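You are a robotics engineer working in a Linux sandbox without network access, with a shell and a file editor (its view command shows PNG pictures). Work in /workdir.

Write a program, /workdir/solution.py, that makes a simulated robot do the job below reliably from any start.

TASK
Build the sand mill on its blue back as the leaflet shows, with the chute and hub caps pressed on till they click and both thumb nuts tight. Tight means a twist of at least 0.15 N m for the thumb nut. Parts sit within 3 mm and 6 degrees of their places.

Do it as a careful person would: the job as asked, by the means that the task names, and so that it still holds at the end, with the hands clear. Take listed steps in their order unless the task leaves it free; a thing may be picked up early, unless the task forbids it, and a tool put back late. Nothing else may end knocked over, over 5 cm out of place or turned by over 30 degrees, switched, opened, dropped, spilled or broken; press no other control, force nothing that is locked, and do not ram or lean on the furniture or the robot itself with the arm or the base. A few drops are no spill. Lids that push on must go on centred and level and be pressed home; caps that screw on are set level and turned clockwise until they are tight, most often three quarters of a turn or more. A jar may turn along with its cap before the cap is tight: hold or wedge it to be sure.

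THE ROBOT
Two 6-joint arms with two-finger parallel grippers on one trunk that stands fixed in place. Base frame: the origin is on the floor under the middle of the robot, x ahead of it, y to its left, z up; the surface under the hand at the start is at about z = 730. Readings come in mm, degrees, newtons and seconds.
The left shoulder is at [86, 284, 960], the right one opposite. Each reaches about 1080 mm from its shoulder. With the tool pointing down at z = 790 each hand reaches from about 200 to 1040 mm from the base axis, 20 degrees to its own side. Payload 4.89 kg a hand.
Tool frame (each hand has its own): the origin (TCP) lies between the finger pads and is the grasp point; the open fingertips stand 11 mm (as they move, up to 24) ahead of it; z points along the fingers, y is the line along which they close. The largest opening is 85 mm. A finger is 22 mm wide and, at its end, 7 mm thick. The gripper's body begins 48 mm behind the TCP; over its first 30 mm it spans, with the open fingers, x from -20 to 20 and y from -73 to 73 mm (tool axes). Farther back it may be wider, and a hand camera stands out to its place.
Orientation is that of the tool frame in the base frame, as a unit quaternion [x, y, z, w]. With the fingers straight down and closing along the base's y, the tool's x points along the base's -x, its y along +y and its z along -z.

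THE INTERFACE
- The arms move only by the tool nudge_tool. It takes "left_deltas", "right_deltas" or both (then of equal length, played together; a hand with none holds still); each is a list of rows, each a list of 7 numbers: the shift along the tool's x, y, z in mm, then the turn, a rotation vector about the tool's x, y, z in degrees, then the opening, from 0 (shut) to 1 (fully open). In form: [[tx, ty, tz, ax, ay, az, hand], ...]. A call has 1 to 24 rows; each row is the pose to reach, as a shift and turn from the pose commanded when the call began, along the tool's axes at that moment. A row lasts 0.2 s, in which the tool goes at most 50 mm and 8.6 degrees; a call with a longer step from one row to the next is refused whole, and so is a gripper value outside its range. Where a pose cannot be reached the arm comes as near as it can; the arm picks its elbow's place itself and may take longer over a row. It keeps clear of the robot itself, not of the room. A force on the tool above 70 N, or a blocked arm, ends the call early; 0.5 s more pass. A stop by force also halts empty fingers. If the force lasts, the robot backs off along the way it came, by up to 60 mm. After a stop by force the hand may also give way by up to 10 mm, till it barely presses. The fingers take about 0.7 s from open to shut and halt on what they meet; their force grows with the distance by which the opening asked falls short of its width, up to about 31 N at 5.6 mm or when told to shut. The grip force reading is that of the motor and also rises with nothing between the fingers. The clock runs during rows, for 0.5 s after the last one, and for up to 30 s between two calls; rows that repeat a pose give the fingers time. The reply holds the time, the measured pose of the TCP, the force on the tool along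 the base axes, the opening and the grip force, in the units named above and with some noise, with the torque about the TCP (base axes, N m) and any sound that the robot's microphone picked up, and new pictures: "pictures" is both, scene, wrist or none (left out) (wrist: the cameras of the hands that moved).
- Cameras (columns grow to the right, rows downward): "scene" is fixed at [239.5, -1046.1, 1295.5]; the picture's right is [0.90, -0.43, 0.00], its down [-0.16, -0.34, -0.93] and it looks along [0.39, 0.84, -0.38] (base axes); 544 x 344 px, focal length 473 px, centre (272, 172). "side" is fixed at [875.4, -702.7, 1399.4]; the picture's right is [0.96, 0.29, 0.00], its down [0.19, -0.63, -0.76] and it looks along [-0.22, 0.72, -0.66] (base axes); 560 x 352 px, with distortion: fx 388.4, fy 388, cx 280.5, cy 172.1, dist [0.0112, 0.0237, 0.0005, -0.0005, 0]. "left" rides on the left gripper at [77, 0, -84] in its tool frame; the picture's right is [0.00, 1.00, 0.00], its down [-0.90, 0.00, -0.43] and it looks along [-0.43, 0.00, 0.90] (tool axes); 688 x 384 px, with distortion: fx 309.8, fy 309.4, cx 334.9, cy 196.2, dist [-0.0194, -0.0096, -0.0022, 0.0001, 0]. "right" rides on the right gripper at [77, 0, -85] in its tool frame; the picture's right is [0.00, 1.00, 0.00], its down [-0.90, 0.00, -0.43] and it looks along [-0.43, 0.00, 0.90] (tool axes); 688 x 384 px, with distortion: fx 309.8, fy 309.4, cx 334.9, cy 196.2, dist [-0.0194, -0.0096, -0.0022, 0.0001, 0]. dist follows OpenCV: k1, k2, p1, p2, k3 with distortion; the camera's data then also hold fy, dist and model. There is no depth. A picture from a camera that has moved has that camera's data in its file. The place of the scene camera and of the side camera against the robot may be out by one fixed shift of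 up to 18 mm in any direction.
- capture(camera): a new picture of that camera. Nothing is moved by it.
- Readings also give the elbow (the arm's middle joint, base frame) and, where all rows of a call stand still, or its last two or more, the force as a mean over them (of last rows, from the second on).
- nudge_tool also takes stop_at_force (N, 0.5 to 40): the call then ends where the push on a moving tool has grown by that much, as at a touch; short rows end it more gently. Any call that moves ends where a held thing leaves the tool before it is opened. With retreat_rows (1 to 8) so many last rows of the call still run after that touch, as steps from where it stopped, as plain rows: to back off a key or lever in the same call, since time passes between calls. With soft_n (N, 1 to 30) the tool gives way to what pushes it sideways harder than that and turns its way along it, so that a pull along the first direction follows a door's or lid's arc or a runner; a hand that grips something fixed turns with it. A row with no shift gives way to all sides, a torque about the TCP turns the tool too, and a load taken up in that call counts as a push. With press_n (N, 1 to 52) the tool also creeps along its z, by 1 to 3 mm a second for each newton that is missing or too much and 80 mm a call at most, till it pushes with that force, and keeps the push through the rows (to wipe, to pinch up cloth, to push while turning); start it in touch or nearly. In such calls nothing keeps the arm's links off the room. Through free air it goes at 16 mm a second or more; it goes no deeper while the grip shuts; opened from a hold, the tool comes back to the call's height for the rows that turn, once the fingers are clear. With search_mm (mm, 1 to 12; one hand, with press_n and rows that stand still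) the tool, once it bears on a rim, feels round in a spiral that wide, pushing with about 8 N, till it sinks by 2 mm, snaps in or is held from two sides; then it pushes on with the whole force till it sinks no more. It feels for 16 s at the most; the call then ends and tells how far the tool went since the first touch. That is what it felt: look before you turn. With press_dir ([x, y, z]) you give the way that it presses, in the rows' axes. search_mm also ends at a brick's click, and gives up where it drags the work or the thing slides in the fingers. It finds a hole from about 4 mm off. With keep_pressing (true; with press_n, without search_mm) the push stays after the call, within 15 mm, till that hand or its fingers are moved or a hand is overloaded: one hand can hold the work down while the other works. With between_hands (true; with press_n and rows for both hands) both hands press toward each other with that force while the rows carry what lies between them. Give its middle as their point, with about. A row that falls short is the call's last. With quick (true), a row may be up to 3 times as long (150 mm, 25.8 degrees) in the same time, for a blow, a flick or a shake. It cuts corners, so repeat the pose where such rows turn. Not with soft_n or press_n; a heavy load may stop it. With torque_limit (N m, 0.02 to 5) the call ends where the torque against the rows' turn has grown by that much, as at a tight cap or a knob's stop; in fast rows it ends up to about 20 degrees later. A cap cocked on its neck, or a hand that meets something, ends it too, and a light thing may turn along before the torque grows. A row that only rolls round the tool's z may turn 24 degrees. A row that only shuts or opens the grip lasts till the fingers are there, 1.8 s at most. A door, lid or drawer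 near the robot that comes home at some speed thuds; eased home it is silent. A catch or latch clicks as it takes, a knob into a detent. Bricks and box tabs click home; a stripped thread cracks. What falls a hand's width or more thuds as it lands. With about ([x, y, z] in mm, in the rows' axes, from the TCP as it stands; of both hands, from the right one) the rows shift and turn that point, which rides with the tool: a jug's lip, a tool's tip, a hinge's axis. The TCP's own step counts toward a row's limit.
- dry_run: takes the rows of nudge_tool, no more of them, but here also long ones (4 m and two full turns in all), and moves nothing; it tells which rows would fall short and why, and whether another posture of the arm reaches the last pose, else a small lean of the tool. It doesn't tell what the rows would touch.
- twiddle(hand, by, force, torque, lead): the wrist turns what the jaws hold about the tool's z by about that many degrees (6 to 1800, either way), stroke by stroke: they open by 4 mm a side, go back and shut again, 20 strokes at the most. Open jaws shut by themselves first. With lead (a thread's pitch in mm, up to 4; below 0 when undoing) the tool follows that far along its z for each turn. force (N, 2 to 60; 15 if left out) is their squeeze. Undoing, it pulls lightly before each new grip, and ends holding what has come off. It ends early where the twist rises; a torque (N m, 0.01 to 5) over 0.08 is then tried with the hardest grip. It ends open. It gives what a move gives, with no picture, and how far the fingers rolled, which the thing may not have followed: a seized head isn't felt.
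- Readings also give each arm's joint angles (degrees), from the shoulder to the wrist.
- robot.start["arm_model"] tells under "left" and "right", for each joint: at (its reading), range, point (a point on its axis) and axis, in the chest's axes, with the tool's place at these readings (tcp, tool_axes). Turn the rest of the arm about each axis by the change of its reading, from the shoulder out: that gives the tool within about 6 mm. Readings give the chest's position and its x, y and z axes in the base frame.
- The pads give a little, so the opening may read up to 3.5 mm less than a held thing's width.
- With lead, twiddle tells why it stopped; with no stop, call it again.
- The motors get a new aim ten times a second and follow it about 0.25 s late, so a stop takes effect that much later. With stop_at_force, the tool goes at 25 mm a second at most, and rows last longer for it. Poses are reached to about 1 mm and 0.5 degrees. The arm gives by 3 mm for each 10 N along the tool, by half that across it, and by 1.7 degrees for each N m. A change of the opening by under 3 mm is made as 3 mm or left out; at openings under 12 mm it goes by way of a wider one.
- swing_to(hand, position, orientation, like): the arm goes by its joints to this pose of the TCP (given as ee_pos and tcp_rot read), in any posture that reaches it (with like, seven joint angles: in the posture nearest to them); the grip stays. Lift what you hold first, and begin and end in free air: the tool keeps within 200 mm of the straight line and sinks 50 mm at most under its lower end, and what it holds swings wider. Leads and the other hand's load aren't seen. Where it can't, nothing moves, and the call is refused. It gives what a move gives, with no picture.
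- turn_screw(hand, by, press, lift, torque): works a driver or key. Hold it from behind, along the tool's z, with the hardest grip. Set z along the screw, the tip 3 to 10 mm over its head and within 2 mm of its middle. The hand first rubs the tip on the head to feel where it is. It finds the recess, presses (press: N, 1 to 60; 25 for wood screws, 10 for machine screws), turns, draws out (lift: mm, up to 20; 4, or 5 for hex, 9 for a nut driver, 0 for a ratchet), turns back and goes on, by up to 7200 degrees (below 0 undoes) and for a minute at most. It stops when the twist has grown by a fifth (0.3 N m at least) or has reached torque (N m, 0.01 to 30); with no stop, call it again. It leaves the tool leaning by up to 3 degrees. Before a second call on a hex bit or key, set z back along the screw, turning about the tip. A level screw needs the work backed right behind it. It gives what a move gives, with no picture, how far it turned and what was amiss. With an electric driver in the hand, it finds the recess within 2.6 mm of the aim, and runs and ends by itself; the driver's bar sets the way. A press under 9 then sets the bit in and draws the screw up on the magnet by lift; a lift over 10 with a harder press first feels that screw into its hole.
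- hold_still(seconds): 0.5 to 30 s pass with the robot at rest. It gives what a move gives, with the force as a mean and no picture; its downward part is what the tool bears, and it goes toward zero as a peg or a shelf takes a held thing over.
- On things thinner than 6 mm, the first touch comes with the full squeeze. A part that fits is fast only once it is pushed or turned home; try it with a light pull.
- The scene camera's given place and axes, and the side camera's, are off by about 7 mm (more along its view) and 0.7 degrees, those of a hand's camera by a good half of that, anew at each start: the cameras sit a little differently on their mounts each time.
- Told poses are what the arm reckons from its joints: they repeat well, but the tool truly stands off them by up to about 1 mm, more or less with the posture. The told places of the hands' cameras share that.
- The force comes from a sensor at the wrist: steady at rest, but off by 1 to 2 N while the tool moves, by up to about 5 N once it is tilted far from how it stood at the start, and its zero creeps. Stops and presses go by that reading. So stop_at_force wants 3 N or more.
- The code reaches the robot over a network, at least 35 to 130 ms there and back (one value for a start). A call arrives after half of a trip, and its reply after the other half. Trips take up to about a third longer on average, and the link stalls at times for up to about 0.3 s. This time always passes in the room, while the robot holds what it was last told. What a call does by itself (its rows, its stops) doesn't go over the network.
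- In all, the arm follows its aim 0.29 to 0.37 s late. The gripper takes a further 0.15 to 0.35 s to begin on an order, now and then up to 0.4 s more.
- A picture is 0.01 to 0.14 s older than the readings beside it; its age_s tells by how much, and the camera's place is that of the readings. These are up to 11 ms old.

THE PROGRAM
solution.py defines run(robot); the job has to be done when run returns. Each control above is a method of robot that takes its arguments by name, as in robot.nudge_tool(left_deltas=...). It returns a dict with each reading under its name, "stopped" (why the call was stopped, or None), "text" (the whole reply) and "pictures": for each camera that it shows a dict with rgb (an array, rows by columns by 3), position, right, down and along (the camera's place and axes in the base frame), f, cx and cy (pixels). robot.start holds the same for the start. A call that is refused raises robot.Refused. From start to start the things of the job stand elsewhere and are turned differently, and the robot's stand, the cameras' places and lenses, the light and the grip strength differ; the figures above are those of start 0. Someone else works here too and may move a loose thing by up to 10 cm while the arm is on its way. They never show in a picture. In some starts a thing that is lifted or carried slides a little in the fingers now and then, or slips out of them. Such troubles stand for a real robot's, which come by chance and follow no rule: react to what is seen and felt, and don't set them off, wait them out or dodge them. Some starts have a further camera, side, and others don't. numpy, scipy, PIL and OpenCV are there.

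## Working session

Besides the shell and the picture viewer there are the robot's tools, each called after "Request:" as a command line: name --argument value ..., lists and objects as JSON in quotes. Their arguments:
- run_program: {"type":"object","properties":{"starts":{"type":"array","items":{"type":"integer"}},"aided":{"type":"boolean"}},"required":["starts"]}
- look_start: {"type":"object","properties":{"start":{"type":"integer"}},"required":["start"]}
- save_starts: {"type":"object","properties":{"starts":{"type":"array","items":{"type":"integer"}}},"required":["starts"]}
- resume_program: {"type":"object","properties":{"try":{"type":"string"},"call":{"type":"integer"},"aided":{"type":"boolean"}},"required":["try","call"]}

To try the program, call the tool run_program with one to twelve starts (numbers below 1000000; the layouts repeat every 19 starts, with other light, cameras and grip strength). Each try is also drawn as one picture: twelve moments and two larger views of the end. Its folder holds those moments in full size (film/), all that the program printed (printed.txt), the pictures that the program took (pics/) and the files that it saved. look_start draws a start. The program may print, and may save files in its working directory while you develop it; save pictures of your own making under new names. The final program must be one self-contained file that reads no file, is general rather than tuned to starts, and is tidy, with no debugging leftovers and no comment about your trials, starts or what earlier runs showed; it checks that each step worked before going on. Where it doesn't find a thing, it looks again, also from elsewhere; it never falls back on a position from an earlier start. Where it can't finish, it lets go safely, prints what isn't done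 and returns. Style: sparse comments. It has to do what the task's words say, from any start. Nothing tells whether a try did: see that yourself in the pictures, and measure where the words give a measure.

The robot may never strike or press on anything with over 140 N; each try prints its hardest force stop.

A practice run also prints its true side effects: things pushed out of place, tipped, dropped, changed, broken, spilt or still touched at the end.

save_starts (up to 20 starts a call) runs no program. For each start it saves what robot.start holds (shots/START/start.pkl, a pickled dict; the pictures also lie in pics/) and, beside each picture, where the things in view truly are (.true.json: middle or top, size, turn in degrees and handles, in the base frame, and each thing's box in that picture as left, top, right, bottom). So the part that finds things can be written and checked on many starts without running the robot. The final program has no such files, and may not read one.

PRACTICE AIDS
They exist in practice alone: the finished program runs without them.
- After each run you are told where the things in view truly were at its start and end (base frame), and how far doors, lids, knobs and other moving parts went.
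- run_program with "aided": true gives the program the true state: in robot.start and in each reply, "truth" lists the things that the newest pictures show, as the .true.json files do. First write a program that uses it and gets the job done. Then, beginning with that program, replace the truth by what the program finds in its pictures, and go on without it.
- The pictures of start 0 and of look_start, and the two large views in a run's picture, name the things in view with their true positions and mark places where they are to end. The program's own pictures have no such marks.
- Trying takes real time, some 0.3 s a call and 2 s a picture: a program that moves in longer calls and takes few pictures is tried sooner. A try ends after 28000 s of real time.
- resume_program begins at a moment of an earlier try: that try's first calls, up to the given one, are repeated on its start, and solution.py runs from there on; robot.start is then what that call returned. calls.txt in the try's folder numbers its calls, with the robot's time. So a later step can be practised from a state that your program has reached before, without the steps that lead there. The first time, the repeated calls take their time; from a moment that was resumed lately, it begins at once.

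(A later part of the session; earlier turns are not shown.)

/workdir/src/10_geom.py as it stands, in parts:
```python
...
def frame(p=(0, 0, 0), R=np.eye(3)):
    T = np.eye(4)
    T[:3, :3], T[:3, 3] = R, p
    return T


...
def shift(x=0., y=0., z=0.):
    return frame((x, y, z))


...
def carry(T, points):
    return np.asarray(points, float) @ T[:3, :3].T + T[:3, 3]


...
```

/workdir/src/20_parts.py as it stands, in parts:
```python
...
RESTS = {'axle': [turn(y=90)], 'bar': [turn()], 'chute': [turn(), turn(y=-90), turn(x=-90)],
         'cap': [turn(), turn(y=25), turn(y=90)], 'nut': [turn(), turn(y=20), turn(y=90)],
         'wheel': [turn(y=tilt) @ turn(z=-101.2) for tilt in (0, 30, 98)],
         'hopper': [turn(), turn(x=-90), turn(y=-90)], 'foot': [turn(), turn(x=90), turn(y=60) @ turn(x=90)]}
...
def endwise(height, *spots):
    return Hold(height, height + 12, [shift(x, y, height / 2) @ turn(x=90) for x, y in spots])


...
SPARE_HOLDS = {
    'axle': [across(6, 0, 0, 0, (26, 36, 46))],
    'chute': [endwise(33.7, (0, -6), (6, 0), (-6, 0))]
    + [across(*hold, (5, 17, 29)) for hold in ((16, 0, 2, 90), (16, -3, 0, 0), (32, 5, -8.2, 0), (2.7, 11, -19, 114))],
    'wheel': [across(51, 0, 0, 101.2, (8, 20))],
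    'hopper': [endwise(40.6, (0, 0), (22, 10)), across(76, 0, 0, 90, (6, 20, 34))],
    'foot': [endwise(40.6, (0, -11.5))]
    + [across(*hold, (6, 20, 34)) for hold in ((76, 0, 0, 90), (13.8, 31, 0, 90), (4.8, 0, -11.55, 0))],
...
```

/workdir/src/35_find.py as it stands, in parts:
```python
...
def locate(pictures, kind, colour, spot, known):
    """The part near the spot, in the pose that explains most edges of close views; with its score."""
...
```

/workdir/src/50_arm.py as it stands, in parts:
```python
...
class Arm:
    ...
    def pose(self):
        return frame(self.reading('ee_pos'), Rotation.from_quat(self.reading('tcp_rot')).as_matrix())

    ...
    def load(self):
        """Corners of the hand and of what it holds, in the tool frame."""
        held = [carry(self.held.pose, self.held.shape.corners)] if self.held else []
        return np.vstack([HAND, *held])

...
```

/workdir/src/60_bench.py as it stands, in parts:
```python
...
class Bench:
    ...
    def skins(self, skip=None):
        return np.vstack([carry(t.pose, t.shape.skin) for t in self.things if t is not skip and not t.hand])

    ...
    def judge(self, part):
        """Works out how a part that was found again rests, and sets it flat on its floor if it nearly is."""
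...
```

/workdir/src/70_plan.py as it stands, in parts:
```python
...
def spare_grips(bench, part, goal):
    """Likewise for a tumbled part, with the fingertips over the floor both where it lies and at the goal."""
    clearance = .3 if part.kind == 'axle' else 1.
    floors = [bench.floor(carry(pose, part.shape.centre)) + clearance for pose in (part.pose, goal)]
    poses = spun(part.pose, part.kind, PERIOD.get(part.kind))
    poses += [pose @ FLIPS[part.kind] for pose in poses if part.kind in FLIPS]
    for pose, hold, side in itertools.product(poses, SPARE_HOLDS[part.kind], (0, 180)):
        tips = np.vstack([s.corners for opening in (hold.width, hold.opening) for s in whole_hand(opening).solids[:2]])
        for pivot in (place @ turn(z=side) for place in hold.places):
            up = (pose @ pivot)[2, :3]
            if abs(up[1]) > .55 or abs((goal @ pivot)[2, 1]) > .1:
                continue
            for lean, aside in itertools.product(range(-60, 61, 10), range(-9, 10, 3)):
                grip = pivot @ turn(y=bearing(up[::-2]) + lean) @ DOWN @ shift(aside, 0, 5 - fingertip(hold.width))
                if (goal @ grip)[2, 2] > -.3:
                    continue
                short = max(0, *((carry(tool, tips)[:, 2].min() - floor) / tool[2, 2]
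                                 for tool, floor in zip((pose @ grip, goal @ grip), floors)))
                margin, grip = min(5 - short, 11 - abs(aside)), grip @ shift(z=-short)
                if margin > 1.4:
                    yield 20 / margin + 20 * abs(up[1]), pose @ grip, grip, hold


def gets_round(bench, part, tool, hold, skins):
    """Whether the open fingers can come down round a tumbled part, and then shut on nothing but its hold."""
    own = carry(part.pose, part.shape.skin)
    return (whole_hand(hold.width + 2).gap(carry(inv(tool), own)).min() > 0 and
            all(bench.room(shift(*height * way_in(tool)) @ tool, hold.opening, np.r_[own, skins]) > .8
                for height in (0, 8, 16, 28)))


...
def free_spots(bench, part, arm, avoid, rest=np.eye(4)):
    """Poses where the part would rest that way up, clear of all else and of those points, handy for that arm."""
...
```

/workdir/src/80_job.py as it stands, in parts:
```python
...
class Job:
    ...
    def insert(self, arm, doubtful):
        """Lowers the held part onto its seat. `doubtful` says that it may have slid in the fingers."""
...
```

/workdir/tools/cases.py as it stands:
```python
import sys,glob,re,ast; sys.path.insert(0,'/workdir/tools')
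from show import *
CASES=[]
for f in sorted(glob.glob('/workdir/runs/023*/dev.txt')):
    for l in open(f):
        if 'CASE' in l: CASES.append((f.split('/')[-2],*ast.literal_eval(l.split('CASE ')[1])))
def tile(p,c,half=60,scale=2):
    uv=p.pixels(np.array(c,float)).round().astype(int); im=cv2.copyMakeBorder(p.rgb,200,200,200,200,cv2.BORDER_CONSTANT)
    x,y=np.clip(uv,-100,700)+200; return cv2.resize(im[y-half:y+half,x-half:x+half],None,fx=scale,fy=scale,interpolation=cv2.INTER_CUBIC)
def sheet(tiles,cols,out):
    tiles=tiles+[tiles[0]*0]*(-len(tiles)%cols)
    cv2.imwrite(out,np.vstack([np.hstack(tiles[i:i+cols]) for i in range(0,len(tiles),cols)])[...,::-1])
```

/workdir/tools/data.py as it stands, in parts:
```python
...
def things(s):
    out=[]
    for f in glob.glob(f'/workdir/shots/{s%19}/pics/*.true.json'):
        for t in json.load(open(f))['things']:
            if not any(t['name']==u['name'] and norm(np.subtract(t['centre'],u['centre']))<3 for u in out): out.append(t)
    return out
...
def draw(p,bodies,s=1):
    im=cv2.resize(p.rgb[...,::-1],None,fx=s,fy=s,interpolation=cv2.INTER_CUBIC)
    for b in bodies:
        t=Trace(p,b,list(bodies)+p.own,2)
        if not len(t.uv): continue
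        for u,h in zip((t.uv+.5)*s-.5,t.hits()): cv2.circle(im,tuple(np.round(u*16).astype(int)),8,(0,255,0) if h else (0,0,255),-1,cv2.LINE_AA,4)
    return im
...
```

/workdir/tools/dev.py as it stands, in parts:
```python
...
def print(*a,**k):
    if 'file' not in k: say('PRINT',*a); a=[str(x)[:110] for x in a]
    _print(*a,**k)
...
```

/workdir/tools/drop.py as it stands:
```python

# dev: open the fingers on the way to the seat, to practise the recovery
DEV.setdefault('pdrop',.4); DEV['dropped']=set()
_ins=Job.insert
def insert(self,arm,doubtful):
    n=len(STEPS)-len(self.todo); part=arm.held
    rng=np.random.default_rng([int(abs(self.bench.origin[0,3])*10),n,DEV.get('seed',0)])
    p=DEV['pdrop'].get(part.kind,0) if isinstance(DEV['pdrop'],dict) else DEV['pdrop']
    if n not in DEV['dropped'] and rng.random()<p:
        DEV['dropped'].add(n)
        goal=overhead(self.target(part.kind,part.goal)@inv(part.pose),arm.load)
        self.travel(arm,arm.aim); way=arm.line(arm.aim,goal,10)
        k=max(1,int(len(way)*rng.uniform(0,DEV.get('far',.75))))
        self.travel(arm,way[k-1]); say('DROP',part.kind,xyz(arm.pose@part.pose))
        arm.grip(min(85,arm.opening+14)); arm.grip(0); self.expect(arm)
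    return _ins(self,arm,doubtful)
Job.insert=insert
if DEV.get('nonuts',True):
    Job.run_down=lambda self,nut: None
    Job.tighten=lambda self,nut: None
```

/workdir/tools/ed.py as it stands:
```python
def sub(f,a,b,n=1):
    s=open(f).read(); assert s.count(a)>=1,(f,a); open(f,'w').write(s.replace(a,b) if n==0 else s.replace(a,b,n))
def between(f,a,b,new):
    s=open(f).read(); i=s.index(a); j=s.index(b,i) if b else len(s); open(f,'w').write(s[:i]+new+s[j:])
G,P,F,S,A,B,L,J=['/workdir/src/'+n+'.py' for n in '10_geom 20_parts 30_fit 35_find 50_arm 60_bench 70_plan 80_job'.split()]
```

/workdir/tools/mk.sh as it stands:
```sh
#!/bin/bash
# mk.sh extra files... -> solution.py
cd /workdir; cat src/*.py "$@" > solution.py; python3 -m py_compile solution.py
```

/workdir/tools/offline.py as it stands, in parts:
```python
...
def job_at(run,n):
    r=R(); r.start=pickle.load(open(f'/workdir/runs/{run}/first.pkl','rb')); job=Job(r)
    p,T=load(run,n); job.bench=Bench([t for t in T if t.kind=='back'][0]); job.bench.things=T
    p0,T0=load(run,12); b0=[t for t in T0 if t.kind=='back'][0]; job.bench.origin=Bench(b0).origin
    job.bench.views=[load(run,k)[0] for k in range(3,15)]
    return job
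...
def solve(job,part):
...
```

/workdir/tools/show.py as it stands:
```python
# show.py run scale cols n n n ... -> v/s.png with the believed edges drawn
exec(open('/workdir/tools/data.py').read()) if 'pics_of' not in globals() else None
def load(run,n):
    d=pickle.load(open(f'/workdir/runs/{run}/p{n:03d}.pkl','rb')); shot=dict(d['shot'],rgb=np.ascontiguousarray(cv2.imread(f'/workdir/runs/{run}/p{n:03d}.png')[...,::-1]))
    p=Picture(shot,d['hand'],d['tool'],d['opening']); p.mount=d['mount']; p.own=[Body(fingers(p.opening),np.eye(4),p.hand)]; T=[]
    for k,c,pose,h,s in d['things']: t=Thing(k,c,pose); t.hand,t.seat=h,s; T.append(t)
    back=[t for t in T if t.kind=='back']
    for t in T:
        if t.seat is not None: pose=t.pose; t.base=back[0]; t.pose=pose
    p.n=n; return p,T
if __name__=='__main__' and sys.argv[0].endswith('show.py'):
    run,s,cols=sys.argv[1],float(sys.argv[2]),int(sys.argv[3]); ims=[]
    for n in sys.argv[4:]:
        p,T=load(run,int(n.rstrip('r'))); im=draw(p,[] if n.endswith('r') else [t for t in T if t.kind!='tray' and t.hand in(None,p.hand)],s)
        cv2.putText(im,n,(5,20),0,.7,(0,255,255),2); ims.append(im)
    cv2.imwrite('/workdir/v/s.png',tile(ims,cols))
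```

```bash
cd /workdir && cat > /tmp/f.py <<'E'
import sys; sys.path.insert(0,'/workdir/tools')
from offline import *
run='026_start216'; job=job_at(run,94); b=job.bench
P=[load(run,n)[0] for n in (96,97,98)]
s,part=locate(P,'foot','teal',np.array([826,-103,753.]),b.scenery); b.judge(part); b.things.append(part); print(s,part.pose.round(2))
pickle.dump(part.pose,open('/tmp/foot.pkl','wb'))
cv2.imwrite('/workdir/v/s.png',tile([draw(p,[part],1.) for p in P],3))
for rest in RESTS['foot']:
    goals=free_spots(b,part,job.arms[1],carry(part.pose,part.shape.skin),rest)
    g=list(spare_grips(b,part,goals[0])); sk=b.skins(part)
    print(len(goals),len(g),[sum(gets_round(b,part,t,h,sk) for _,t,_,h in g if h is H) for H in SPARE_HOLDS['foot']],[sum(h is H for _,t,_,h in g) for H in SPARE_HOLDS['foot']])
for H in SPARE_HOLDS['foot']: print(H.width,[(part.pose@pl)[2,1].round(2) for pl in H.places])
E
python3 /tmp/f.py
```

```text
1.2823797118311009 [[   0.62    0.19    0.76  811.57]
 [  -0.78    0.25    0.58 -114.33]
 [  -0.08   -0.95    0.3   743.63]
 [   0.      0.      0.      1.  ]]Traceback (most recent call last):
  File "/tmp/f.py", line 7, in <module>
    cv2.imwrite('/workdir/v/s.png',tile([draw(p,[part],1.) for p in P],3))
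                                   ~~~~^^^^^^^^^^^^^^^^^^^^^^^^^^^^^^^^^^
  File "/workdir/tools/cases.py", line 8, in tile
    uv=p.pixels(np.array(c,float)).round().astype(int); im=cv2.copyMakeBorder(p.rgb,200,200,200,200,cv2.BORDER_CONSTANT)
       ^^^^^^^^
AttributeError: 'list' object has no attribute 'pixels'
```

View /workdir/v/s.png

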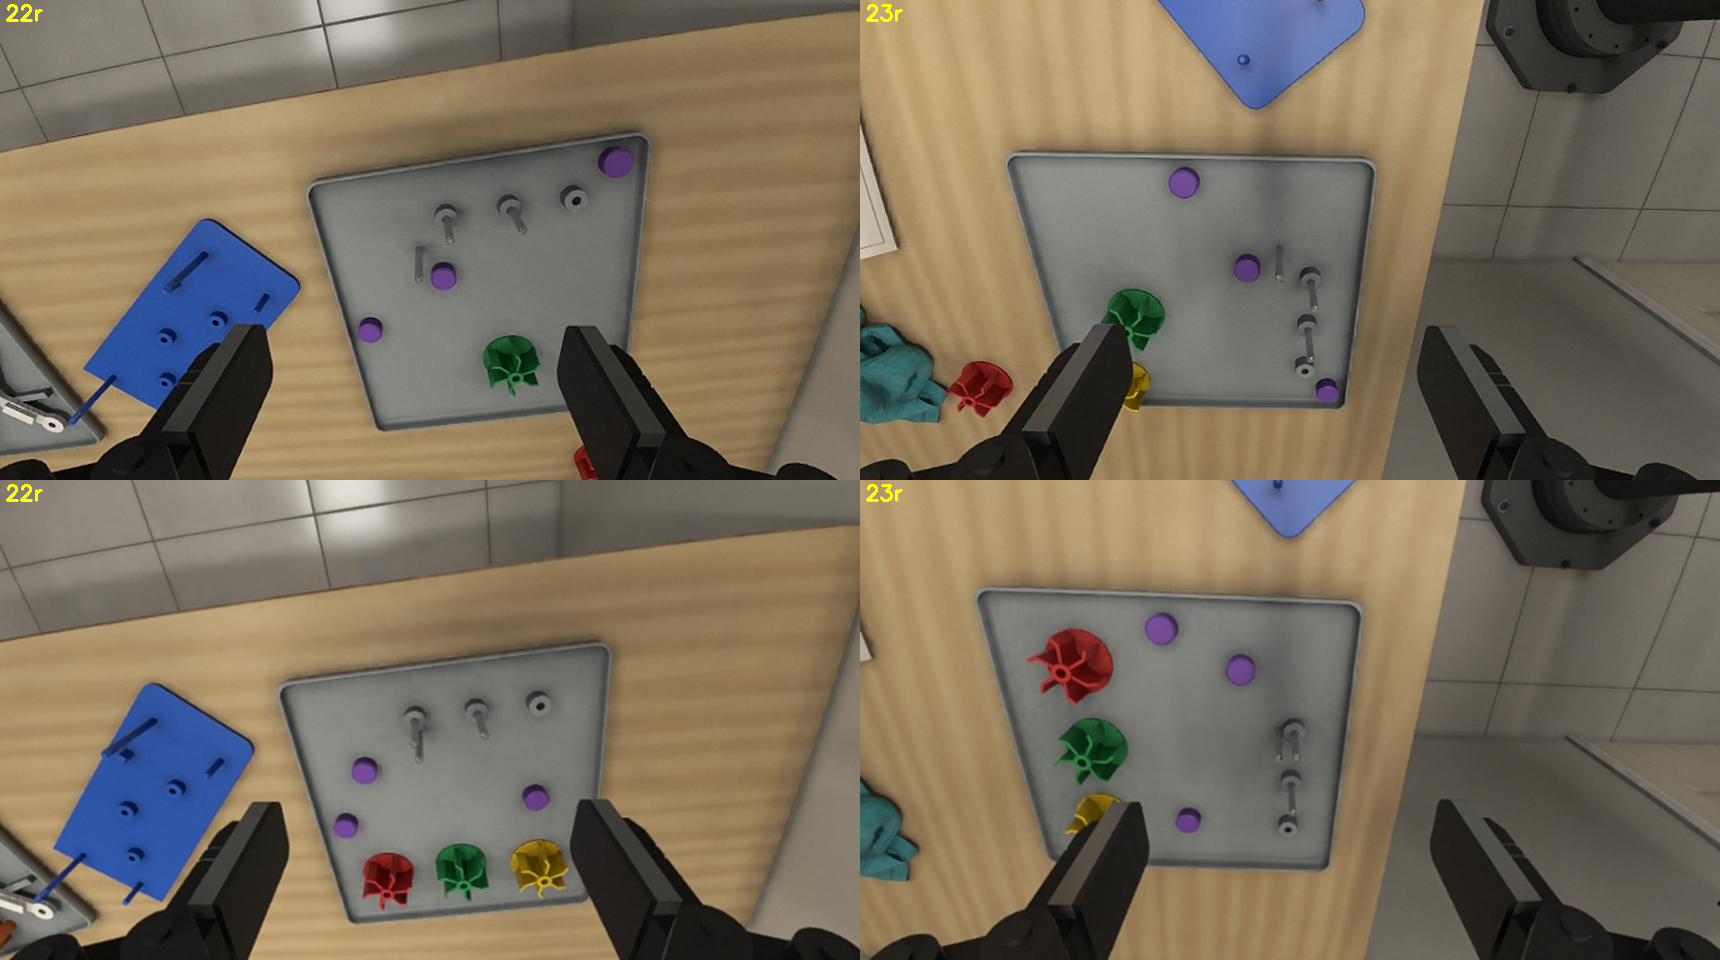

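```bash
cd /workdir && sed -i 's/tile(\[draw(p,\[part\],1.) for p in P\],3)/np.hstack([draw(p,[part],1.)[:,130:560] for p in P])/' /tmp/f.py && python3 /tmp/f.py
```

```text
1.2823797118311009 [[   0.62    0.19    0.76  811.57]
 [  -0.78    0.25    0.58 -114.33]
 [  -0.08   -0.95    0.3   743.63]
 [   0.      0.      0.      1.  ]]
60 488 [0, np.int64(0), np.int64(0), 0] [0, 228, 260, 0]
14 0 [0, 0, 0, 0] [0, 0, 0, 0]
35 38 [0, 0, 0, 0] [38, 0, 0, 0]
40.6 [np.float64(0.3)]
76 [np.float64(0.08), np.float64(0.08), np.float64(0.08)]
13.8 [np.float64(0.08), np.float64(0.08), np.float64(0.08)]
4.8 [np.float64(-0.95), np.float64(-0.95), np.float64(-0.95)]
```

View /workdir/v/s.png

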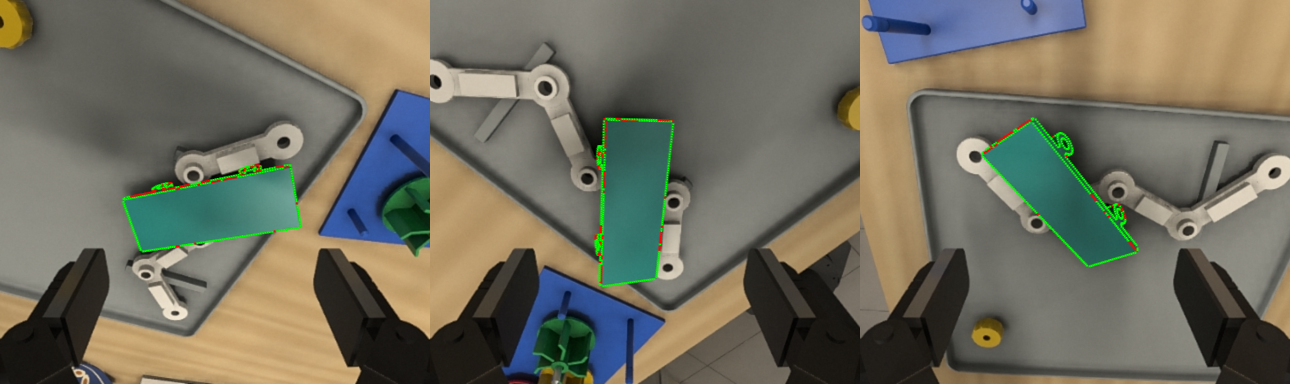

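```bash
cd /workdir && cat > /tmp/e.py <<'E'
exec(open('/workdir/tools/ed.py').read())
sub(P,"'foot': [endwise(40.6, (0, -11.5))]","'foot': [endwise(40.6, *[(x, -11.5) for x in (0, 18, -18, 40, -40)])]")
sub(L,"""                short = max(0, *((carry(tool, tips)[:, 2].min() - floor) / tool[2, 2]
                                 for tool, floor in zip((pose @ grip, goal @ grip), floors)))
                margin, grip = min(5 - short, 11 - abs(aside)), grip @ shift(z=-short)
                if margin > 1.4:
                    yield 20 / margin + 20 * abs(up[1]), pose @ grip, grip, hold
""","""                least = max((carry(tool, tips)[:, 2].min() - floor) / tool[2, 2]
                            for tool, floor in zip((pose @ grip, goal @ grip), floors))
                for short in {max(least, 0), max(least, 2.5)}:
                    margin, drawn = min(5 - short, 11 - abs(aside)), grip @ shift(z=-short)
                    if margin > 1.4:
                        yield 20 / margin + 20 * abs(up[1]), pose @ drawn, drawn, hold
""")
E
python3 /tmp/e.py; cat > /tmp/f.py <<'E'
import sys; sys.path.insert(0,'/workdir/tools')
from offline import *
for run,n,ns,c in (('026_start216',94,(96,97,98),[826,-103,753.]),):
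    job=job_at(run,n); b=job.bench
    s,part=locate([load(run,n)[0] for n in ns],'foot','teal',np.array(c),b.scenery); b.judge(part); b.things.append(part); t=time.time()
    print(solve(job,part),time.time()-t)
run='026_start210'; n=len(glob.glob(f'/workdir/runs/{run}/p*.png')); job=job_at(run,n); b=job.bench
s,part=locate([load(run,k)[0] for k in (n-2,n-1,n)],'foot','teal',np.array([805,-94,753.]),b.scenery); b.judge(part); b.things.append(part); t=time.time()
print(solve(job,part),time.time()-t)
E
python3 /tmp/f.py; cat > /tmp/d.py <<'E'
DEV['pdrop']={'axle':.7,'chute':1,'hopper':.7,'foot':.7,'bar':.5,'nut':.5}; DEV['until']=12; DEV['far']=.95
E
tools/mk.sh tools/dev.py /tmp/d.py tools/drop.py
```

```text
['r w40.6 lean 52>65 to tilt 90', 'r w13.8 lean 60>30 to tilt 0', 'ok'] 32.430795431137085
['l w13.8 lean 30>67 to tilt 0', 'ok'] 9.944598197937012
```

Request:
run_program --starts '[215,211,212,218]' --aided true

```text
start 215: the program ran to its end; ended at 715 s after 324 calls; force stops 0; side effects: none; picture: runs/027_start215/film.png
truly, at the start (base frame, mm): sand mill back middle [769.0, 95.0, 762.0], turned 109.0 degrees; cross bar middle [751.0, -143.0, 748.0], turned -85.0 degrees; steel axle middle [673.0, 441.0, 760.0], turned -90.0 degrees; red paddle wheel middle [1002.0, 478.0, 745.0], turned -88.0 degrees; steel axle middle [673.0, 391.0, 760.0], turned -90.0 degrees; yellow paddle wheel middle [854.0, 466.0, 749.0], turned 133.0 degrees; steel axle middle [673.0, 341.0, 760.0], turned -90.0 degrees; green paddle wheel middle [830.0, 384.0, 749.0], turned -15.0 degrees; sand hopper middle [842.0, -258.0, 754.0], turned -85.0 degrees; mill foot middle [771.0, -260.0, 754.0], turned -85.0 degrees; hub cap middle [649.0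, 472.0, 740.0], turned -157.0 degrees; hub cap middle [774.0, 258.0, 740.0], turned -123.0 degrees; hub cap middle [727.0, 332.0, 740.0], turned 44.0 degrees; sand chute middle [711.0, -302.0, 751.0], turned -85.0 degrees; thumb nut middle [674.0, -220.0, 741.0], turned 81.0 degrees; thumb nut middle [665.0, -295.0, 741.0], turned -85.0 degrees
truly, at the end (base frame, mm): sand mill back middle [756.0, 84.0, 762.0], turned 39.0 degrees; cross bar middle [751.0, -143.0, 748.0], turned -85.0 degrees; steel axle middle [741.0, 121.0, 761.0], turned -174.0 degrees; red paddle wheel middle [1002.0, 478.0, 745.0], turned -88.0 degrees; steel axle middle [754.0, 64.0, 761.0], turned -111.0 degrees; yellow paddle wheel middle [854.0, 466.0, 749.0], turned 133.0 degrees; steel axle middle [807.0, 40.0, 761.0], turned -54.0 degrees; green paddle wheel middle [830.0, 384.0, 749.0], turned -15.0 degrees; sand hopper middle [842.0, -258.0, 754.0], turned -85.0 degrees; mill foot middle [771.0, -260.0, 754.0], turned -85.0 degrees; hub cap middle [649.0, 472.0, 740.0], turned -157.0 degrees; hub cap middle [774.0, 258.0, 740.0], turned -123.0 degrees; hub cap middle [727.0, 332.0, 740.0], turned 44.0 degrees; sand chute middle [735.0, -111.0, 756.0], turned 13.0 degrees; thumb nut middle [674.0, -220.0, 741.0], turned 81.0 degrees; thumb nut middle [665.0, -295.0, 741.0], turned -85.0 degrees
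Trying again: the axle slipped out of the hand.
Trying again: the axle slipped out of the hand.
Trying again: the axle was not gripped.
Trying again: the chute slipped out of the hand.
Trying again: the chute cannot be taken to its place.
Trying again: the chute cannot be taken to its place.
Trying again: the chute cannot be taken to its place.
Trying again: the chute cannot be taken to its place.
Trying again: the chute cannot be taken to its place.
Trying again: the chute cannot be taken to its place.
Gave up: the chute cannot be taken to its place. Not done: chute, wheel, wheel, wheel, hopper, foot, bar, nut,
END 12 left; t 715 real 939

start 211: the program ran to its end; ended at 2128 s after 944 calls; force stops 0; side effects: none; picture: runs/027_start211/film.png
truly, at the start (base frame, mm): sand mill back middle [741.0, 20.0, 762.0], turned 40.0 degrees; cross bar middle [810.0, -195.0, 748.0], turned -95.0 degrees; steel axle middle [666.0, 395.0, 760.0], turned -86.0 degrees; red paddle wheel middle [847.0, 258.0, 749.0], turned -86.0 degrees; steel axle middle [669.0, 345.0, 760.0], turned -86.0 degrees; yellow paddle wheel middle [860.0, 425.0, 749.0], turned 69.0 degrees; steel axle middle [673.0, 295.0, 760.0], turned -86.0 degrees; green paddle wheel middle [758.0, 366.0, 749.0], turned 168.0 degrees; sand hopper middle [880.0, -324.0, 754.0], turned -95.0 degrees; mill foot middle [810.0, -314.0, 754.0], turned -95.0 degrees; hub cap middle [720.0, 436.0, 740.0], turned -113.0 degrees; hub cap middle [706.0, 277.0, 740.0], turned -139.0 degrees; hub cap middle [683.0, 236.0, 740.0], turned -86.0 degrees; sand chute middle [744.0, -345.0, 751.0], turned -95.0 degrees; thumb nut middle [755.0, -279.0, 741.0], turned -128.0 degrees; thumb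 nut middle [700.0, -330.0, 741.0], turned -95.0 degrees
truly, at the end (base frame, mm): sand mill back middle [745.0, 21.0, 762.0], turned 42.0 degrees; cross bar middle [744.0, 8.0, 781.0], turned 42.0 degrees; red paddle wheel middle [729.0, 58.0, 758.0], turned -48.0 degrees; steel axle middle [744.0, 1.0, 761.0], turned -107.0 degrees; yellow paddle wheel middle [744.0, 2.0, 758.0], turned -19.0 degrees; steel axle middle [729.0, 57.0, 761.0], turned -108.0 degrees; green paddle wheel middle [798.0, -20.0, 758.0], turned 162.0 degrees; sand hopper middle [681.0, 94.0, 755.0], turned -138.0 degrees; mill foot middle [819.0, -61.0, 755.0], turned 42.0 degrees; hub cap middle [720.0, 436.0, 740.0], turned -113.0 degrees; hub cap middle [706.0, 277.0, 740.0], turned -139.0 degrees; hub cap middle [683.0, 236.0, 740.0], turned -86.0 degrees; sand chute middle [697.0, 26.0, 752.0], turned 42.0 degrees; thumb nut middle [792.0, -79.0, 795.0], turned 5.0 degrees; thumb nut middle [663.0, 66.0, 795.0], turned -111.0 degrees; wheel tray middle [766.0, 327.0, 738.0], turned -86.0 degrees
Trying again: the axle slipped out of the hand.
Trying again: the axle was not found.
Trying again: the chute slipped out of the hand.
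Trying again: the hopper slipped out of the hand.
Trying again: the foot slipped out of the hand.
Trying again: the bar slipped out of the hand.
Trying again: the nut slipped out of the hand.
END 3 left; t 2128 real 2455

start 212: the program ran to its end; ended at 773 s after 411 calls; force stops 0; side effects: none; picture: runs/027_start212/film.png
truly, at the start (base frame, mm): sand mill back middle [593.0, 550.0, 762.0], turned 148.0 degrees; cross bar middle [762.0, 333.0, 748.0], turned -39.0 degrees; steel axle middle [270.0, 682.0, 760.0], turned -45.0 degrees; red paddle wheel middle [517.0, 691.0, 749.0], turned -43.0 degrees; steel axle middle [305.0, 646.0, 760.0], turned -45.0 degrees; yellow paddle wheel middle [382.0, 829.0, 749.0], turned 83.0 degrees; steel axle middle [341.0, 611.0, 760.0], turned -45.0 degrees; green paddle wheel middle [456.0, 752.0, 749.0], turned -87.0 degrees; sand hopper middle [902.0, 333.0, 754.0], turned -22.0 degrees; mill foot middle [861.0, 266.0, 754.0], turned -39.0 degrees; hub cap middle [397.0, 714.0, 740.0], turned 58.0 degrees; hub cap middle [492.0, 651.0, 740.0], turned 179.0 degrees; hub cap middle [402.0, 554.0, 740.0], turned 81.0 degrees; sand chute middle [850.0, 193.0, 751.0], turned -39.0 degrees; thumb nut middle [615.0, 359.0, 737.0], turned 114.0 degrees; thumb nut middle [813.0, 166.0, 741.0], turned -39.0 degrees
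truly, at the end (base frame, mm): sand mill back middle [578.0, 466.0, 762.0], turned 69.0 degrees; cross bar middle [762.0, 333.0, 748.0], turned -39.0 degrees; steel axle middle [644.0, 453.0, 761.0], turned -81.0 degrees; red paddle wheel middle [547.0, 491.0, 758.0], turned -81.0 degrees; steel axle middle [547.0, 491.0, 761.0], turned -143.0 degrees; yellow paddle wheel middle [587.0, 447.0, 758.0], turned -51.0 degrees; steel axle middle [587.0, 448.0, 761.0], turned -66.0 degrees; green paddle wheel middle [644.0, 454.0, 758.0], turned -111.0 degrees; sand hopper middle [488.0, 501.0, 755.0], turned 69.0 degrees; mill foot middle [219.0, 886.0, 750.0], turned -30.0 degrees; hub cap middle [397.0, 714.0, 740.0], turned 58.0 degrees; hub cap middle [492.0, 651.0, 740.0], turned 179.0 degrees; hub cap middle [402.0, 554.0, 740.0], turned 81.0 degrees; sand chute middle [533.0, 448.0, 752.0], turned 69.0 degrees; thumb nut middle [615.0, 359.0, 737.0], turned 114.0 degrees; thumb nut middle [813.0, 166.0, 741.0], turned -39.0 degrees
Trying again: the axle slipped out of the hand.
Trying again: the chute slipped out of the hand.
Trying again: the foot slipped out of the hand.
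Trying again: the left arm was stopped: stopped in row 18 (left hand): the arm was blocked (forearm on somethi
Trying again: the left arm was stopped: stopped in row 2 (left hand): the arm was blocked (forearm on somethin
Trying again: the left arm was stopped: stopped in row 2 (left hand): the arm was blocked (forearm on somethin
Trying again: the left arm was stopped: stopped in row 2 (left hand): the arm was blocked (forearm on somethin
Trying again: the left arm was stopped: stopped in row 2 (left hand): the arm was blocked (forearm on somethin
Trying again: the left arm was stopped: stopped in row 2 (left hand): the arm was blocked (forearm on somethin
Gave up: the left arm was stopped: stopped in row 2 (left hand): the arm was blocked (forearm on something out
END 7 left; t 773 real 929

start 218: the program ran to its end; ended at 1285 s after 635 calls; force stops 0; side effects: none; picture: runs/027_start218/film.png
truly, at the start (base frame, mm): sand mill back middle [749.0, 53.0, 762.0], turned 66.0 degrees; cross bar middle [735.0, -157.0, 748.0], turned -87.0 degrees; steel axle middle [673.0, 441.0, 760.0], turned -90.0 degrees; red paddle wheel middle [859.0, 287.0, 749.0], turned 93.0 degrees; steel axle middle [673.0, 391.0, 760.0], turned -90.0 degrees; yellow paddle wheel middle [863.0, 373.0, 749.0], turned 128.0 degrees; steel axle middle [673.0, 341.0, 760.0], turned -90.0 degrees; green paddle wheel middle [768.0, 369.0, 749.0], turned -108.0 degrees; sand hopper middle [830.0, -280.0, 754.0], turned -43.0 degrees; mill foot middle [752.0, -275.0, 754.0], turned -87.0 degrees; hub cap middle [659.0, 482.0, 740.0], turned -21.0 degrees; hub cap middle [777.0, 208.0, 736.0], turned -122.0 degrees; hub cap middle [682.0, 194.0, 736.0],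 turned -20.0 degrees; sand chute middle [690.0, -315.0, 751.0], turned -87.0 degrees; thumb nut middle [704.0, -232.0, 741.0], turned 82.0 degrees; thumb nut middle [645.0, -306.0, 741.0], turned -87.0 degrees
truly, at the end (base frame, mm): sand mill back middle [735.0, 55.0, 762.0], turned 57.0 degrees; cross bar middle [738.0, 42.0, 781.0], turned 57.0 degrees; steel axle middle [710.0, 86.0, 761.0], turned 30.0 degrees; red paddle wheel middle [710.0, 85.0, 758.0], turned 57.0 degrees; steel axle middle [739.0, 35.0, 761.0], turned -114.0 degrees; yellow paddle wheel middle [740.0, 35.0, 758.0], turned 116.0 degrees; steel axle middle [797.0, 29.0, 761.0], turned -124.0 degrees; green paddle wheel middle [796.0, 29.0, 758.0], turned -123.0 degrees; sand hopper middle [654.0, 108.0, 755.0], turned 57.0 degrees; mill foot middle [826.0, -6.0, 755.0], turned 56.0 degrees; hub cap middle [659.0, 482.0, 740.0], turned -21.0 degrees; hub cap middle [777.0, 208.0, 736.0], turned -122.0 degrees; hub cap middle [682.0, 194.0, 736.0], turned -20.0 degrees; sand chute middle [687.0, 47.0, 752.0], turned 57.0 degrees; thumb nut middle [806.0, -29.0, 795.0], turned 165.0 degrees; thumb nut middle [645.0, 77.0, 795.0], turned -97.0 degrees
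Trying again: the axle slipped out of the hand.
Trying again: the axle slipped out of the hand.
Trying again: the axle slipped out of the hand.
Trying again: the chute slipped out of the hand.
Trying again: the foot slipped out of the hand.
Trying again: the bar slipped out of the hand.
Trying again: the nut slipped out of the hand.
END 3 left; t 1284 real 1629
```

```bash
cd /workdir; cat > tools/rec.sh <<'E'
#!/bin/bash
for r in "$@"; do echo == $r; grep "DROP\|locate\|PRINT\|make_way\|set_down\|feel_for\|gauge\|STEP" /workdir/runs/$r/dev.txt | grep -v "fit loc" | cut -c1-120 | awk '/STEP/{next} {print}' | sed 's/ t[0-9]* r[0-9]*\]/]/; s/  */ /g; s/PRINT Trying again: the//' | uniq -f1 | head -${N:-45}; done
E
chmod +x tools/rec.sh; N=22 tools/rec.sh 027_start215; N=40 tools/rec.sh 027_start211; N=24 tools/rec.sh 027_start212; N=16 tools/rec.sh 027_start218
```

```text
== 027_start215
[54] DROP axle [706.6 284.9 814.8 79.6]
[56]  axle slipped out of the hand.
[71] locate 1.23 axle [690.7 267.5 737. ] tilt 90
[74] feel_for l axle[ 677.9 245.2 737. -120. ] [685.9 259.2 761.4 60. ]
[81] gauge l
[172] DROP axle [741.9 185. 814.6 79.2]
[174]  axle slipped out of the hand.
[189] locate 0.96 axle [737.3 166.3 741. ] tilt 90
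[189] make_way axle[ 726. 143.1 741. -116. ] [806.3 38.7 735. 38.6]
[191] feel_for l axle[ 726. 143.1 741. -116. ] [744.9 181.8 763.3 0. ]
[194]  axle was not gripped.
[209] locate 0.93 axle [734.1 168.9 741. ] tilt 90
[209] make_way axle[ 722.8 145.8 741. -116. ] [806.3 38.7 735. 38.6]
[212] feel_for l axle[ 722.8 145.8 741. -116. ] [725.7 151.6 763.5 64. ]
[215] set_down l [781.6 412.8 742.8 180. ]
[234] locate 1.11 axle [755. 412.8 737. ] tilt 90
[236] feel_for l axle[ 729.3 411. 737. -176. ] [735.4 411.5 761.4 4. ]
[245] gauge l
[291] DROP chute [ 709.9 -141.5 814.6 -35.9]
[293]  chute slipped out of the hand.
[308] locate 1.32 chute [ 734.7 -111.3 756.5] tilt 117
[308] make_way chute[ 736. -130.3 756.9 13.1] [699.7 96. 737. 38.6]
== 027_start211
[97] DROP axle [674.4 367. 815.2 91.6]
[99]  axle slipped out of the hand.
[114] locate 0.88 axle [674.6 367.1 759.1] tilt 0
[121] locate 0.25 axle [518.7 456.3 733. ] tilt 90
[128] locate 0.50 axle [668. 193.4 737. ] tilt 90
[132] locate 0.42 axle [831.3 470.1 758.2] tilt 0
[178] locate 0.44 axle [ 724.9 -130.1 737. ] tilt 90
[185] locate 0.58 axle [ 784. -185.3 737. ] tilt 90
[192] locate 0.52 axle [ 709.6 -129.3 741. ] tilt 90
[200] locate 0.05 axle [907. 117.2 733. ] tilt 90
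[207] locate 0.06 axle [930.9 75.3 758.7] tilt 0
[218] locate 0.52 axle [667.1 193. 737. ] tilt 90
[225] locate 0.48 axle [885.2 209.6 737. ] tilt 90
[232] locate 0.50 axle [669.8 191.8 737. ] tilt 90
[239] locate 0.47 axle [885.8 208.9 737. ] tilt 90
[246] locate 0.41 axle [644.9 448.8 737. ] tilt 90
[258] locate 0.69 axle [ 832.1 -191. 741. ] tilt 90
[265] locate 0.51 axle [ 675.4 -156.8 733. ] tilt 90
[272] locate 0.26 axle [ 850.9 -141.2 741. ] tilt 90
[279] locate 0.56 axle [ 935. -373.5 733. ] tilt 90
[286] locate 0.56 axle [ 934.8 -379.3 737. ] tilt 90
[286]  axle was not found.
[334] locate 0.42 axle [ 719.5 -129.2 737. ] tilt 90
[341] locate 0.57 axle [ 783.8 -186.3 737. ] tilt 90
[348] locate 0.54 axle [ 708.5 -129.9 741. ] tilt 90
[356] locate 0.05 axle [924.6 128.7 759.1] tilt 0
[363] locate 0.08 axle [956.2 112.5 759.1] tilt 0
[375] locate 0.68 axle [ 830.9 -190.5 741. ] tilt 90
[382] locate 0.50 axle [ 675.4 -157.1 733. ] tilt 90
[389] locate 0.52 axle [ 708.4 -130.2 741. ] tilt 90
[396] locate 0.42 axle [ 922.2 -148.1 741. ] tilt 90
[403] locate 0.60 axle [ 935.1 -378.7 737. ] tilt 90
[421] locate 0.93 axle [674.3 367.1 760.3] tilt 0
[455] DROP chute [692.7 -17.8 814.7 22.7]
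[457]  chute slipped out of the hand.
[472] locate 1.34 chute [674.7 -49.7 737.4] tilt 90
[472] make_way chute[685.9 -34.9 741.7 -22.4] [684.9 31.4 737. 39.9]
[475] feel_for l chute[685.9 -34.9 741.7 -22.4] [679. -57.5 761.1 -60.9]
[478] set_down l [ 637.6 -211.1 743.8 0. ]
[498] locate 1.23 chute [ 619.7 -219.3 741.6] tilt 91
== 027_start212
[48] DROP axle [338.5 624.7 815. 130. ]
[50]  axle slipped out of the hand.
[65] locate 0.99 axle [337.9 624.2 760.4] tilt 0
[143] DROP chute [562.9 417.7 813.6 56.3]
[145]  chute slipped out of the hand.
[160] locate 1.25 chute [554.2 398. 741.1] tilt 91
[160] make_way chute[547.3 415.4 738. 86. ] [524.1 447.7 737. 69.1]
[162] feel_for l chute[547.3 415.4 738. 86. ] [552.1 371.1 754.8 -94.8]
[165] set_down l [ 404.9 640.1 740. -150. ]
[183] locate 1.38 chute [378.5 613.2 742.3] tilt 90
[183] make_way chute[ 397.5 613.9 743.8 -162.3] [524.1 447.7 737. 69.1]
[185] feel_for l chute[ 397.5 613.9 743.8 -162.3] [373.6 595. 766.9 89.7]
[188] set_down l [ 194.9 790.1 736. -150. ]
[207] locate 1.04 chute [187.1 794.8 747.1] tilt 0
[331] DROP foot [831.8 299. 814.9 -20.7]
[333]  foot slipped out of the hand.
[348] locate 1.23 foot [818.1 263.3 744.5] tilt 90
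[348] make_way foot[825.3 282.3 748. -21. ] [677.1 428.4 735. 69.1]
[351] feel_for l foot[825.3 282.3 748. -21. ] [824.2 279.4 758.8 68.8]
[354] set_down l [216.4 883.2 736. 150. ]
[376] locate 0.55 foot [529.9 979.9 751. ] tilt 2
[383]  left arm was stopped: stopped in row 18 (left hand): the arm was blocked (forear
[387]  left arm was stopped: stopped in row 2 (left hand): the arm was blocked (forearm
[407] PRINT Gave up: the left arm was stopped: stopped in row 2 (left hand): the arm was blocked (forearm on s
== 027_start218
[56] DROP axle [674.8 430.3 815. 88.9]
[58]  axle slipped out of the hand.
[73] locate 1.03 axle [695.5 390.5 737. ] tilt 90
[73] make_way axle[706.8 367.4 737. -64. ] [711. 84.1 735. 56.4]
[76] feel_for l axle[706.8 367.4 737. -64. ] [701.3 378.6 759.1 0. ]
[81] set_down l [851.8 443.1 742.8 180. ]
[100] locate 1.03 axle [827.4 443.1 737. ] tilt 90
[102] feel_for l axle[801.7 443.1 737. 180. ] [807.8 443.1 761.4 -0. ]
[111] gauge l
[138] DROP axle [691.1 294.1 814.4 80.7]
[140]  axle slipped out of the hand.
[155] locate 1.08 axle [691.1 293.9 760.3] tilt 0
[188] DROP axle [684.6 313.1 815.3 86.9]
[190]  axle slipped out of the hand.
[205] locate 0.98 axle [683.7 312.9 760. ] tilt 0
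[239] DROP chute [ 693.9 -235.1 814.9 -56. ]
```

```bash
cd /workdir && awk '$1>=360 && $1<=388' runs/027_start212/calls_dev.txt | sed 's/F\[.*j6/j6/' | cut -c1-260; awk '/set_down l .216/{f=1} f' runs/027_start212/dev.txt | head -12 | cut -c1-150; n=$(ls runs/027_start212/p*.png | wc -l); echo $n; python3 tools/show.py 027_start212 .6 4 $(seq -f '%gr' $((n-17)) $((n-10)))
```

```text
360 t689.3 l 19r [55.2  0.3 66.  -0.  -0.   0.1  0. ] {'stop_at_force': 4} -> [211.2, 873.3, 767.8] j6 -34.0 
361 t691.0 l 3r [0. 0. 0. 0. 0. 0. 1.]  -> [211.3, 873.3, 766.8] j6 -34.1 
362 t692.4 l 4r [-16.   -0.  -19.2  -0.    0.   -0.    1. ]  -> [211.2, 873.3, 791.1] j6 -34.0 
363 t693.6 l 3r [-31.2  -0.  -37.6  -0.    0.   -0.    1. ]  -> [211.1, 872.4, 840.3] j6 -34.1 
364 t696.1 l 9r [  17.7 -184.4 -146.6    4.5   39.5   12.5    1. ]  -> [315.0, 688.0, 943.5] j6 -21.0 
366 t700.2 l 17r [ -78.4  -58.5    1.3   -0.    -0.  -100.1    1. ]  -> [412.0, 705.5, 941.5] j6 90.6 
368 t704.9 l 19r [-259.6  -23.8   96.     6.2   -8.5   74.6    1. ]  -> [207.9, 866.6, 844.8] j6 -17.5 
370 t707.6 l 10r [-167.4 -258.3   28.5    3.9   -0.1   21.5    1. ]  -> [505.9, 948.8, 845.0] j6 -11.3 
372 t711.7 l 17r [ -34.    -4.3    6.    -9.7    6.5 -109.4    1. ]  -> [531.5, 972.4, 845.0] j6 100.1 
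374 t716.1 l 18r [-11.8   0.2   0.    0.1  -0.  141.5   1. ]  -> [519.9, 977.1, 844.9] j6 -42.7 
375 t718.9 l 11r [ 5.2  3.5 -0.1 -0.1  0.1 78.5  1. ]  -> [513.6, 978.2, 845.3] j6 -121.5 
377 t726.6 l 17r [ -19.9    6.8    0.1   -9.5   -6.8 -109.1    1. ]  -> [529.8, 964.1, 845.2] j6 -10.9 
379 t730.0 l 13r [ 370.2  -29.7 -155.5    0.6   10.1    5.1    1. ]  -> [298.1, 647.5, 932.8] j6 -23.4 
381 t731.9 l 6r [ -14.2 -164.5  -54.3   -0.     0.1   25.5    1. ]  -> [422.6, 539.6, 987.3] j6 -20.1 
383 t737.3 l 18r [  75.6  400.4  148.8    0.     0.1 -131.     1. ]  -> [240.7, 867.5, 847.2] j6 59.0 the left forearm leant on something, up to 41 N | stopped in row 18 (left hand): the arm was blocked (forearm on something outside); the commanded pose is now
384 t738.4 l 2r [ 0.  0.  0. -0.  0.  0.  1.]  -> [240.8, 867.5, 847.3] j6 59.0 
385 t739.4 r 2r [ 0.  0.  0. -0. -0. -0.  1.]  -> [338.9, -133.5, 980.7] j6 -20.0 
386 t740.5 r 2r [0. 0. 0. 0. 0. 0. 1.]  -> [338.9, -133.5, 980.7] j6 -20.0 
387 t742.3 l 2r [-31.1 -10.5   8.    0.4  -0.1  -6.7   1. ]  -> [242.2, 868.8, 844.3] j6 62.0 the left forearm leant on something, up to 46 N | stopped in row 2 (left hand): the arm was blocked (forearm on something outside); the commanded pose is now the meas
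388 t743.3 l 2r [0. 0. 0. 0. 0. 0. 1.]  -> [242.3, 868.8, 844.2] j6 62.0 
[354 t676 r829]   set_down l [216.4 883.2 736.  150. ]
[358 t684 r839]      ~inhand p98 mill foot [-1.1 -0.  22.8] tilt 179 believed [ 0.1  0.  22.4] 0
[358 t684 r839]     held p98 [-0.5 -0.1  0.5 -0.2 -0.3 -0.1] s0.77/368 l0.79 w75.9
[360 t689 r846]     let_go at [260.5 486.1   0.1   0.    0.   81. ]
[362 t692 r848]    lose foot[217.  883.1 736.  150. ]
[362 t692 r848]   = True
[362 t692 r848] look_for foot teal [218.8 886.2 756.3]
[365 t696 r852]    ~true p99 mill foot [219.0, 886.0, 750.0] yaw -30.0 tilt 180 [730.0, 771.0]
[367 t700 r857]   missing [('foot', 'teal')]
[376 t719 r880]   locate 0.55 foot [529.9 979.9 751. ] tilt 2
[378 t727 r886] survey ((-103.94 280.84 320) (-63.94 80.84 380))
[382 t732 r893]   new foot[216.4 884.6 730.  149.7]
107
```

View /workdir/v/s.png

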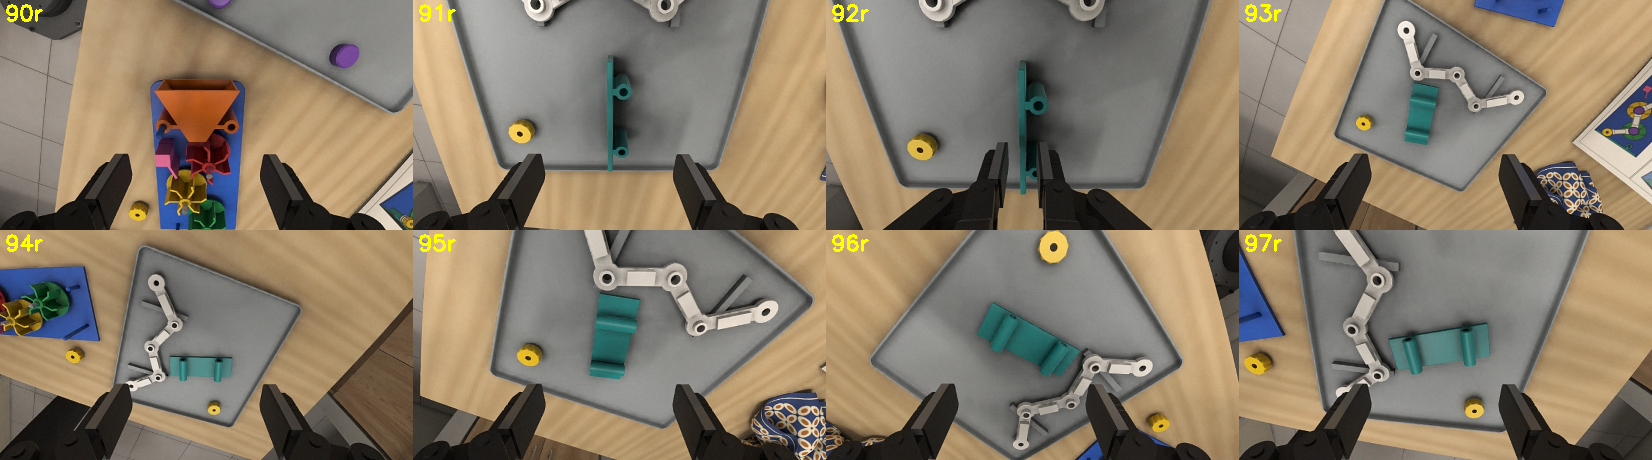

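```bash
cd /workdir && cat > /tmp/f.py <<'E'
import sys; sys.path.insert(0,'/workdir/tools')
from offline import *
run='027_start215'; n=len(glob.glob(f'/workdir/runs/{run}/p*.png')); job=job_at(run,n); b=job.bench
P=[load(run,k)[0] for k in (n-2,n-1,n)]
s,part=locate(P,'chute','pink',np.array([735,-111,756.]),b.scenery); b.judge(part); b.things.append(part); print(s,part.pose.round(2))
cv2.imwrite('/workdir/v/s.png',np.hstack([draw(p,[part],1.5)[130:450,330:700] for p in P]))
for rest in RESTS['chute']+[frame(R=part.pose[:3,:3])]:
    goals=free_spots(b,part,job.arms[1],carry(part.pose,part.shape.skin),rest)
    g=list(spare_grips(b,part,goals[0])); sk=b.skins(part)
    print(len(goals),len(g),[int(sum(gets_round(b,part,t,h,sk) for _,t,_,h in g if h is H)) for H in SPARE_HOLDS['chute']],[sum(h is H for _,t,_,h in g) for H in SPARE_HOLDS['chute']])
for H in SPARE_HOLDS['chute']: print(H.width,[(part.pose@pl)[2,1].round(2) for pl in H.places])
E
python3 /tmp/f.py
```

```text
1.3183888892704132 [[   0.97    0.11   -0.2   735.97]
 [   0.23   -0.45    0.86 -130.26]
 [   0.     -0.89   -0.46  756.91]
 [   0.      0.      0.      1.  ]]
60 206 [0, 0, 0, 0, 4] [0, 70, 0, 0, 136]
39 28 [0, 0, 0, 0, 0] [28, 0, 0, 0, 0]
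52 896 [0, 0, 0, 0, 0] [248, 648, 0, 0, 0]
54 856 [0, 0, 0, 0, 0] [0, 856, 0, 0, 0]
33.7 [np.float64(-0.46), np.float64(-0.46), np.float64(-0.46)]
16 [np.float64(-0.0), np.float64(-0.0), np.float64(-0.0)]
16 [np.float64(-0.89), np.float64(-0.89), np.float64(-0.89)]
32 [np.float64(-0.89), np.float64(-0.89), np.float64(-0.89)]
2.7 [np.float64(0.36), np.float64(0.36), np.float64(0.36)]
```

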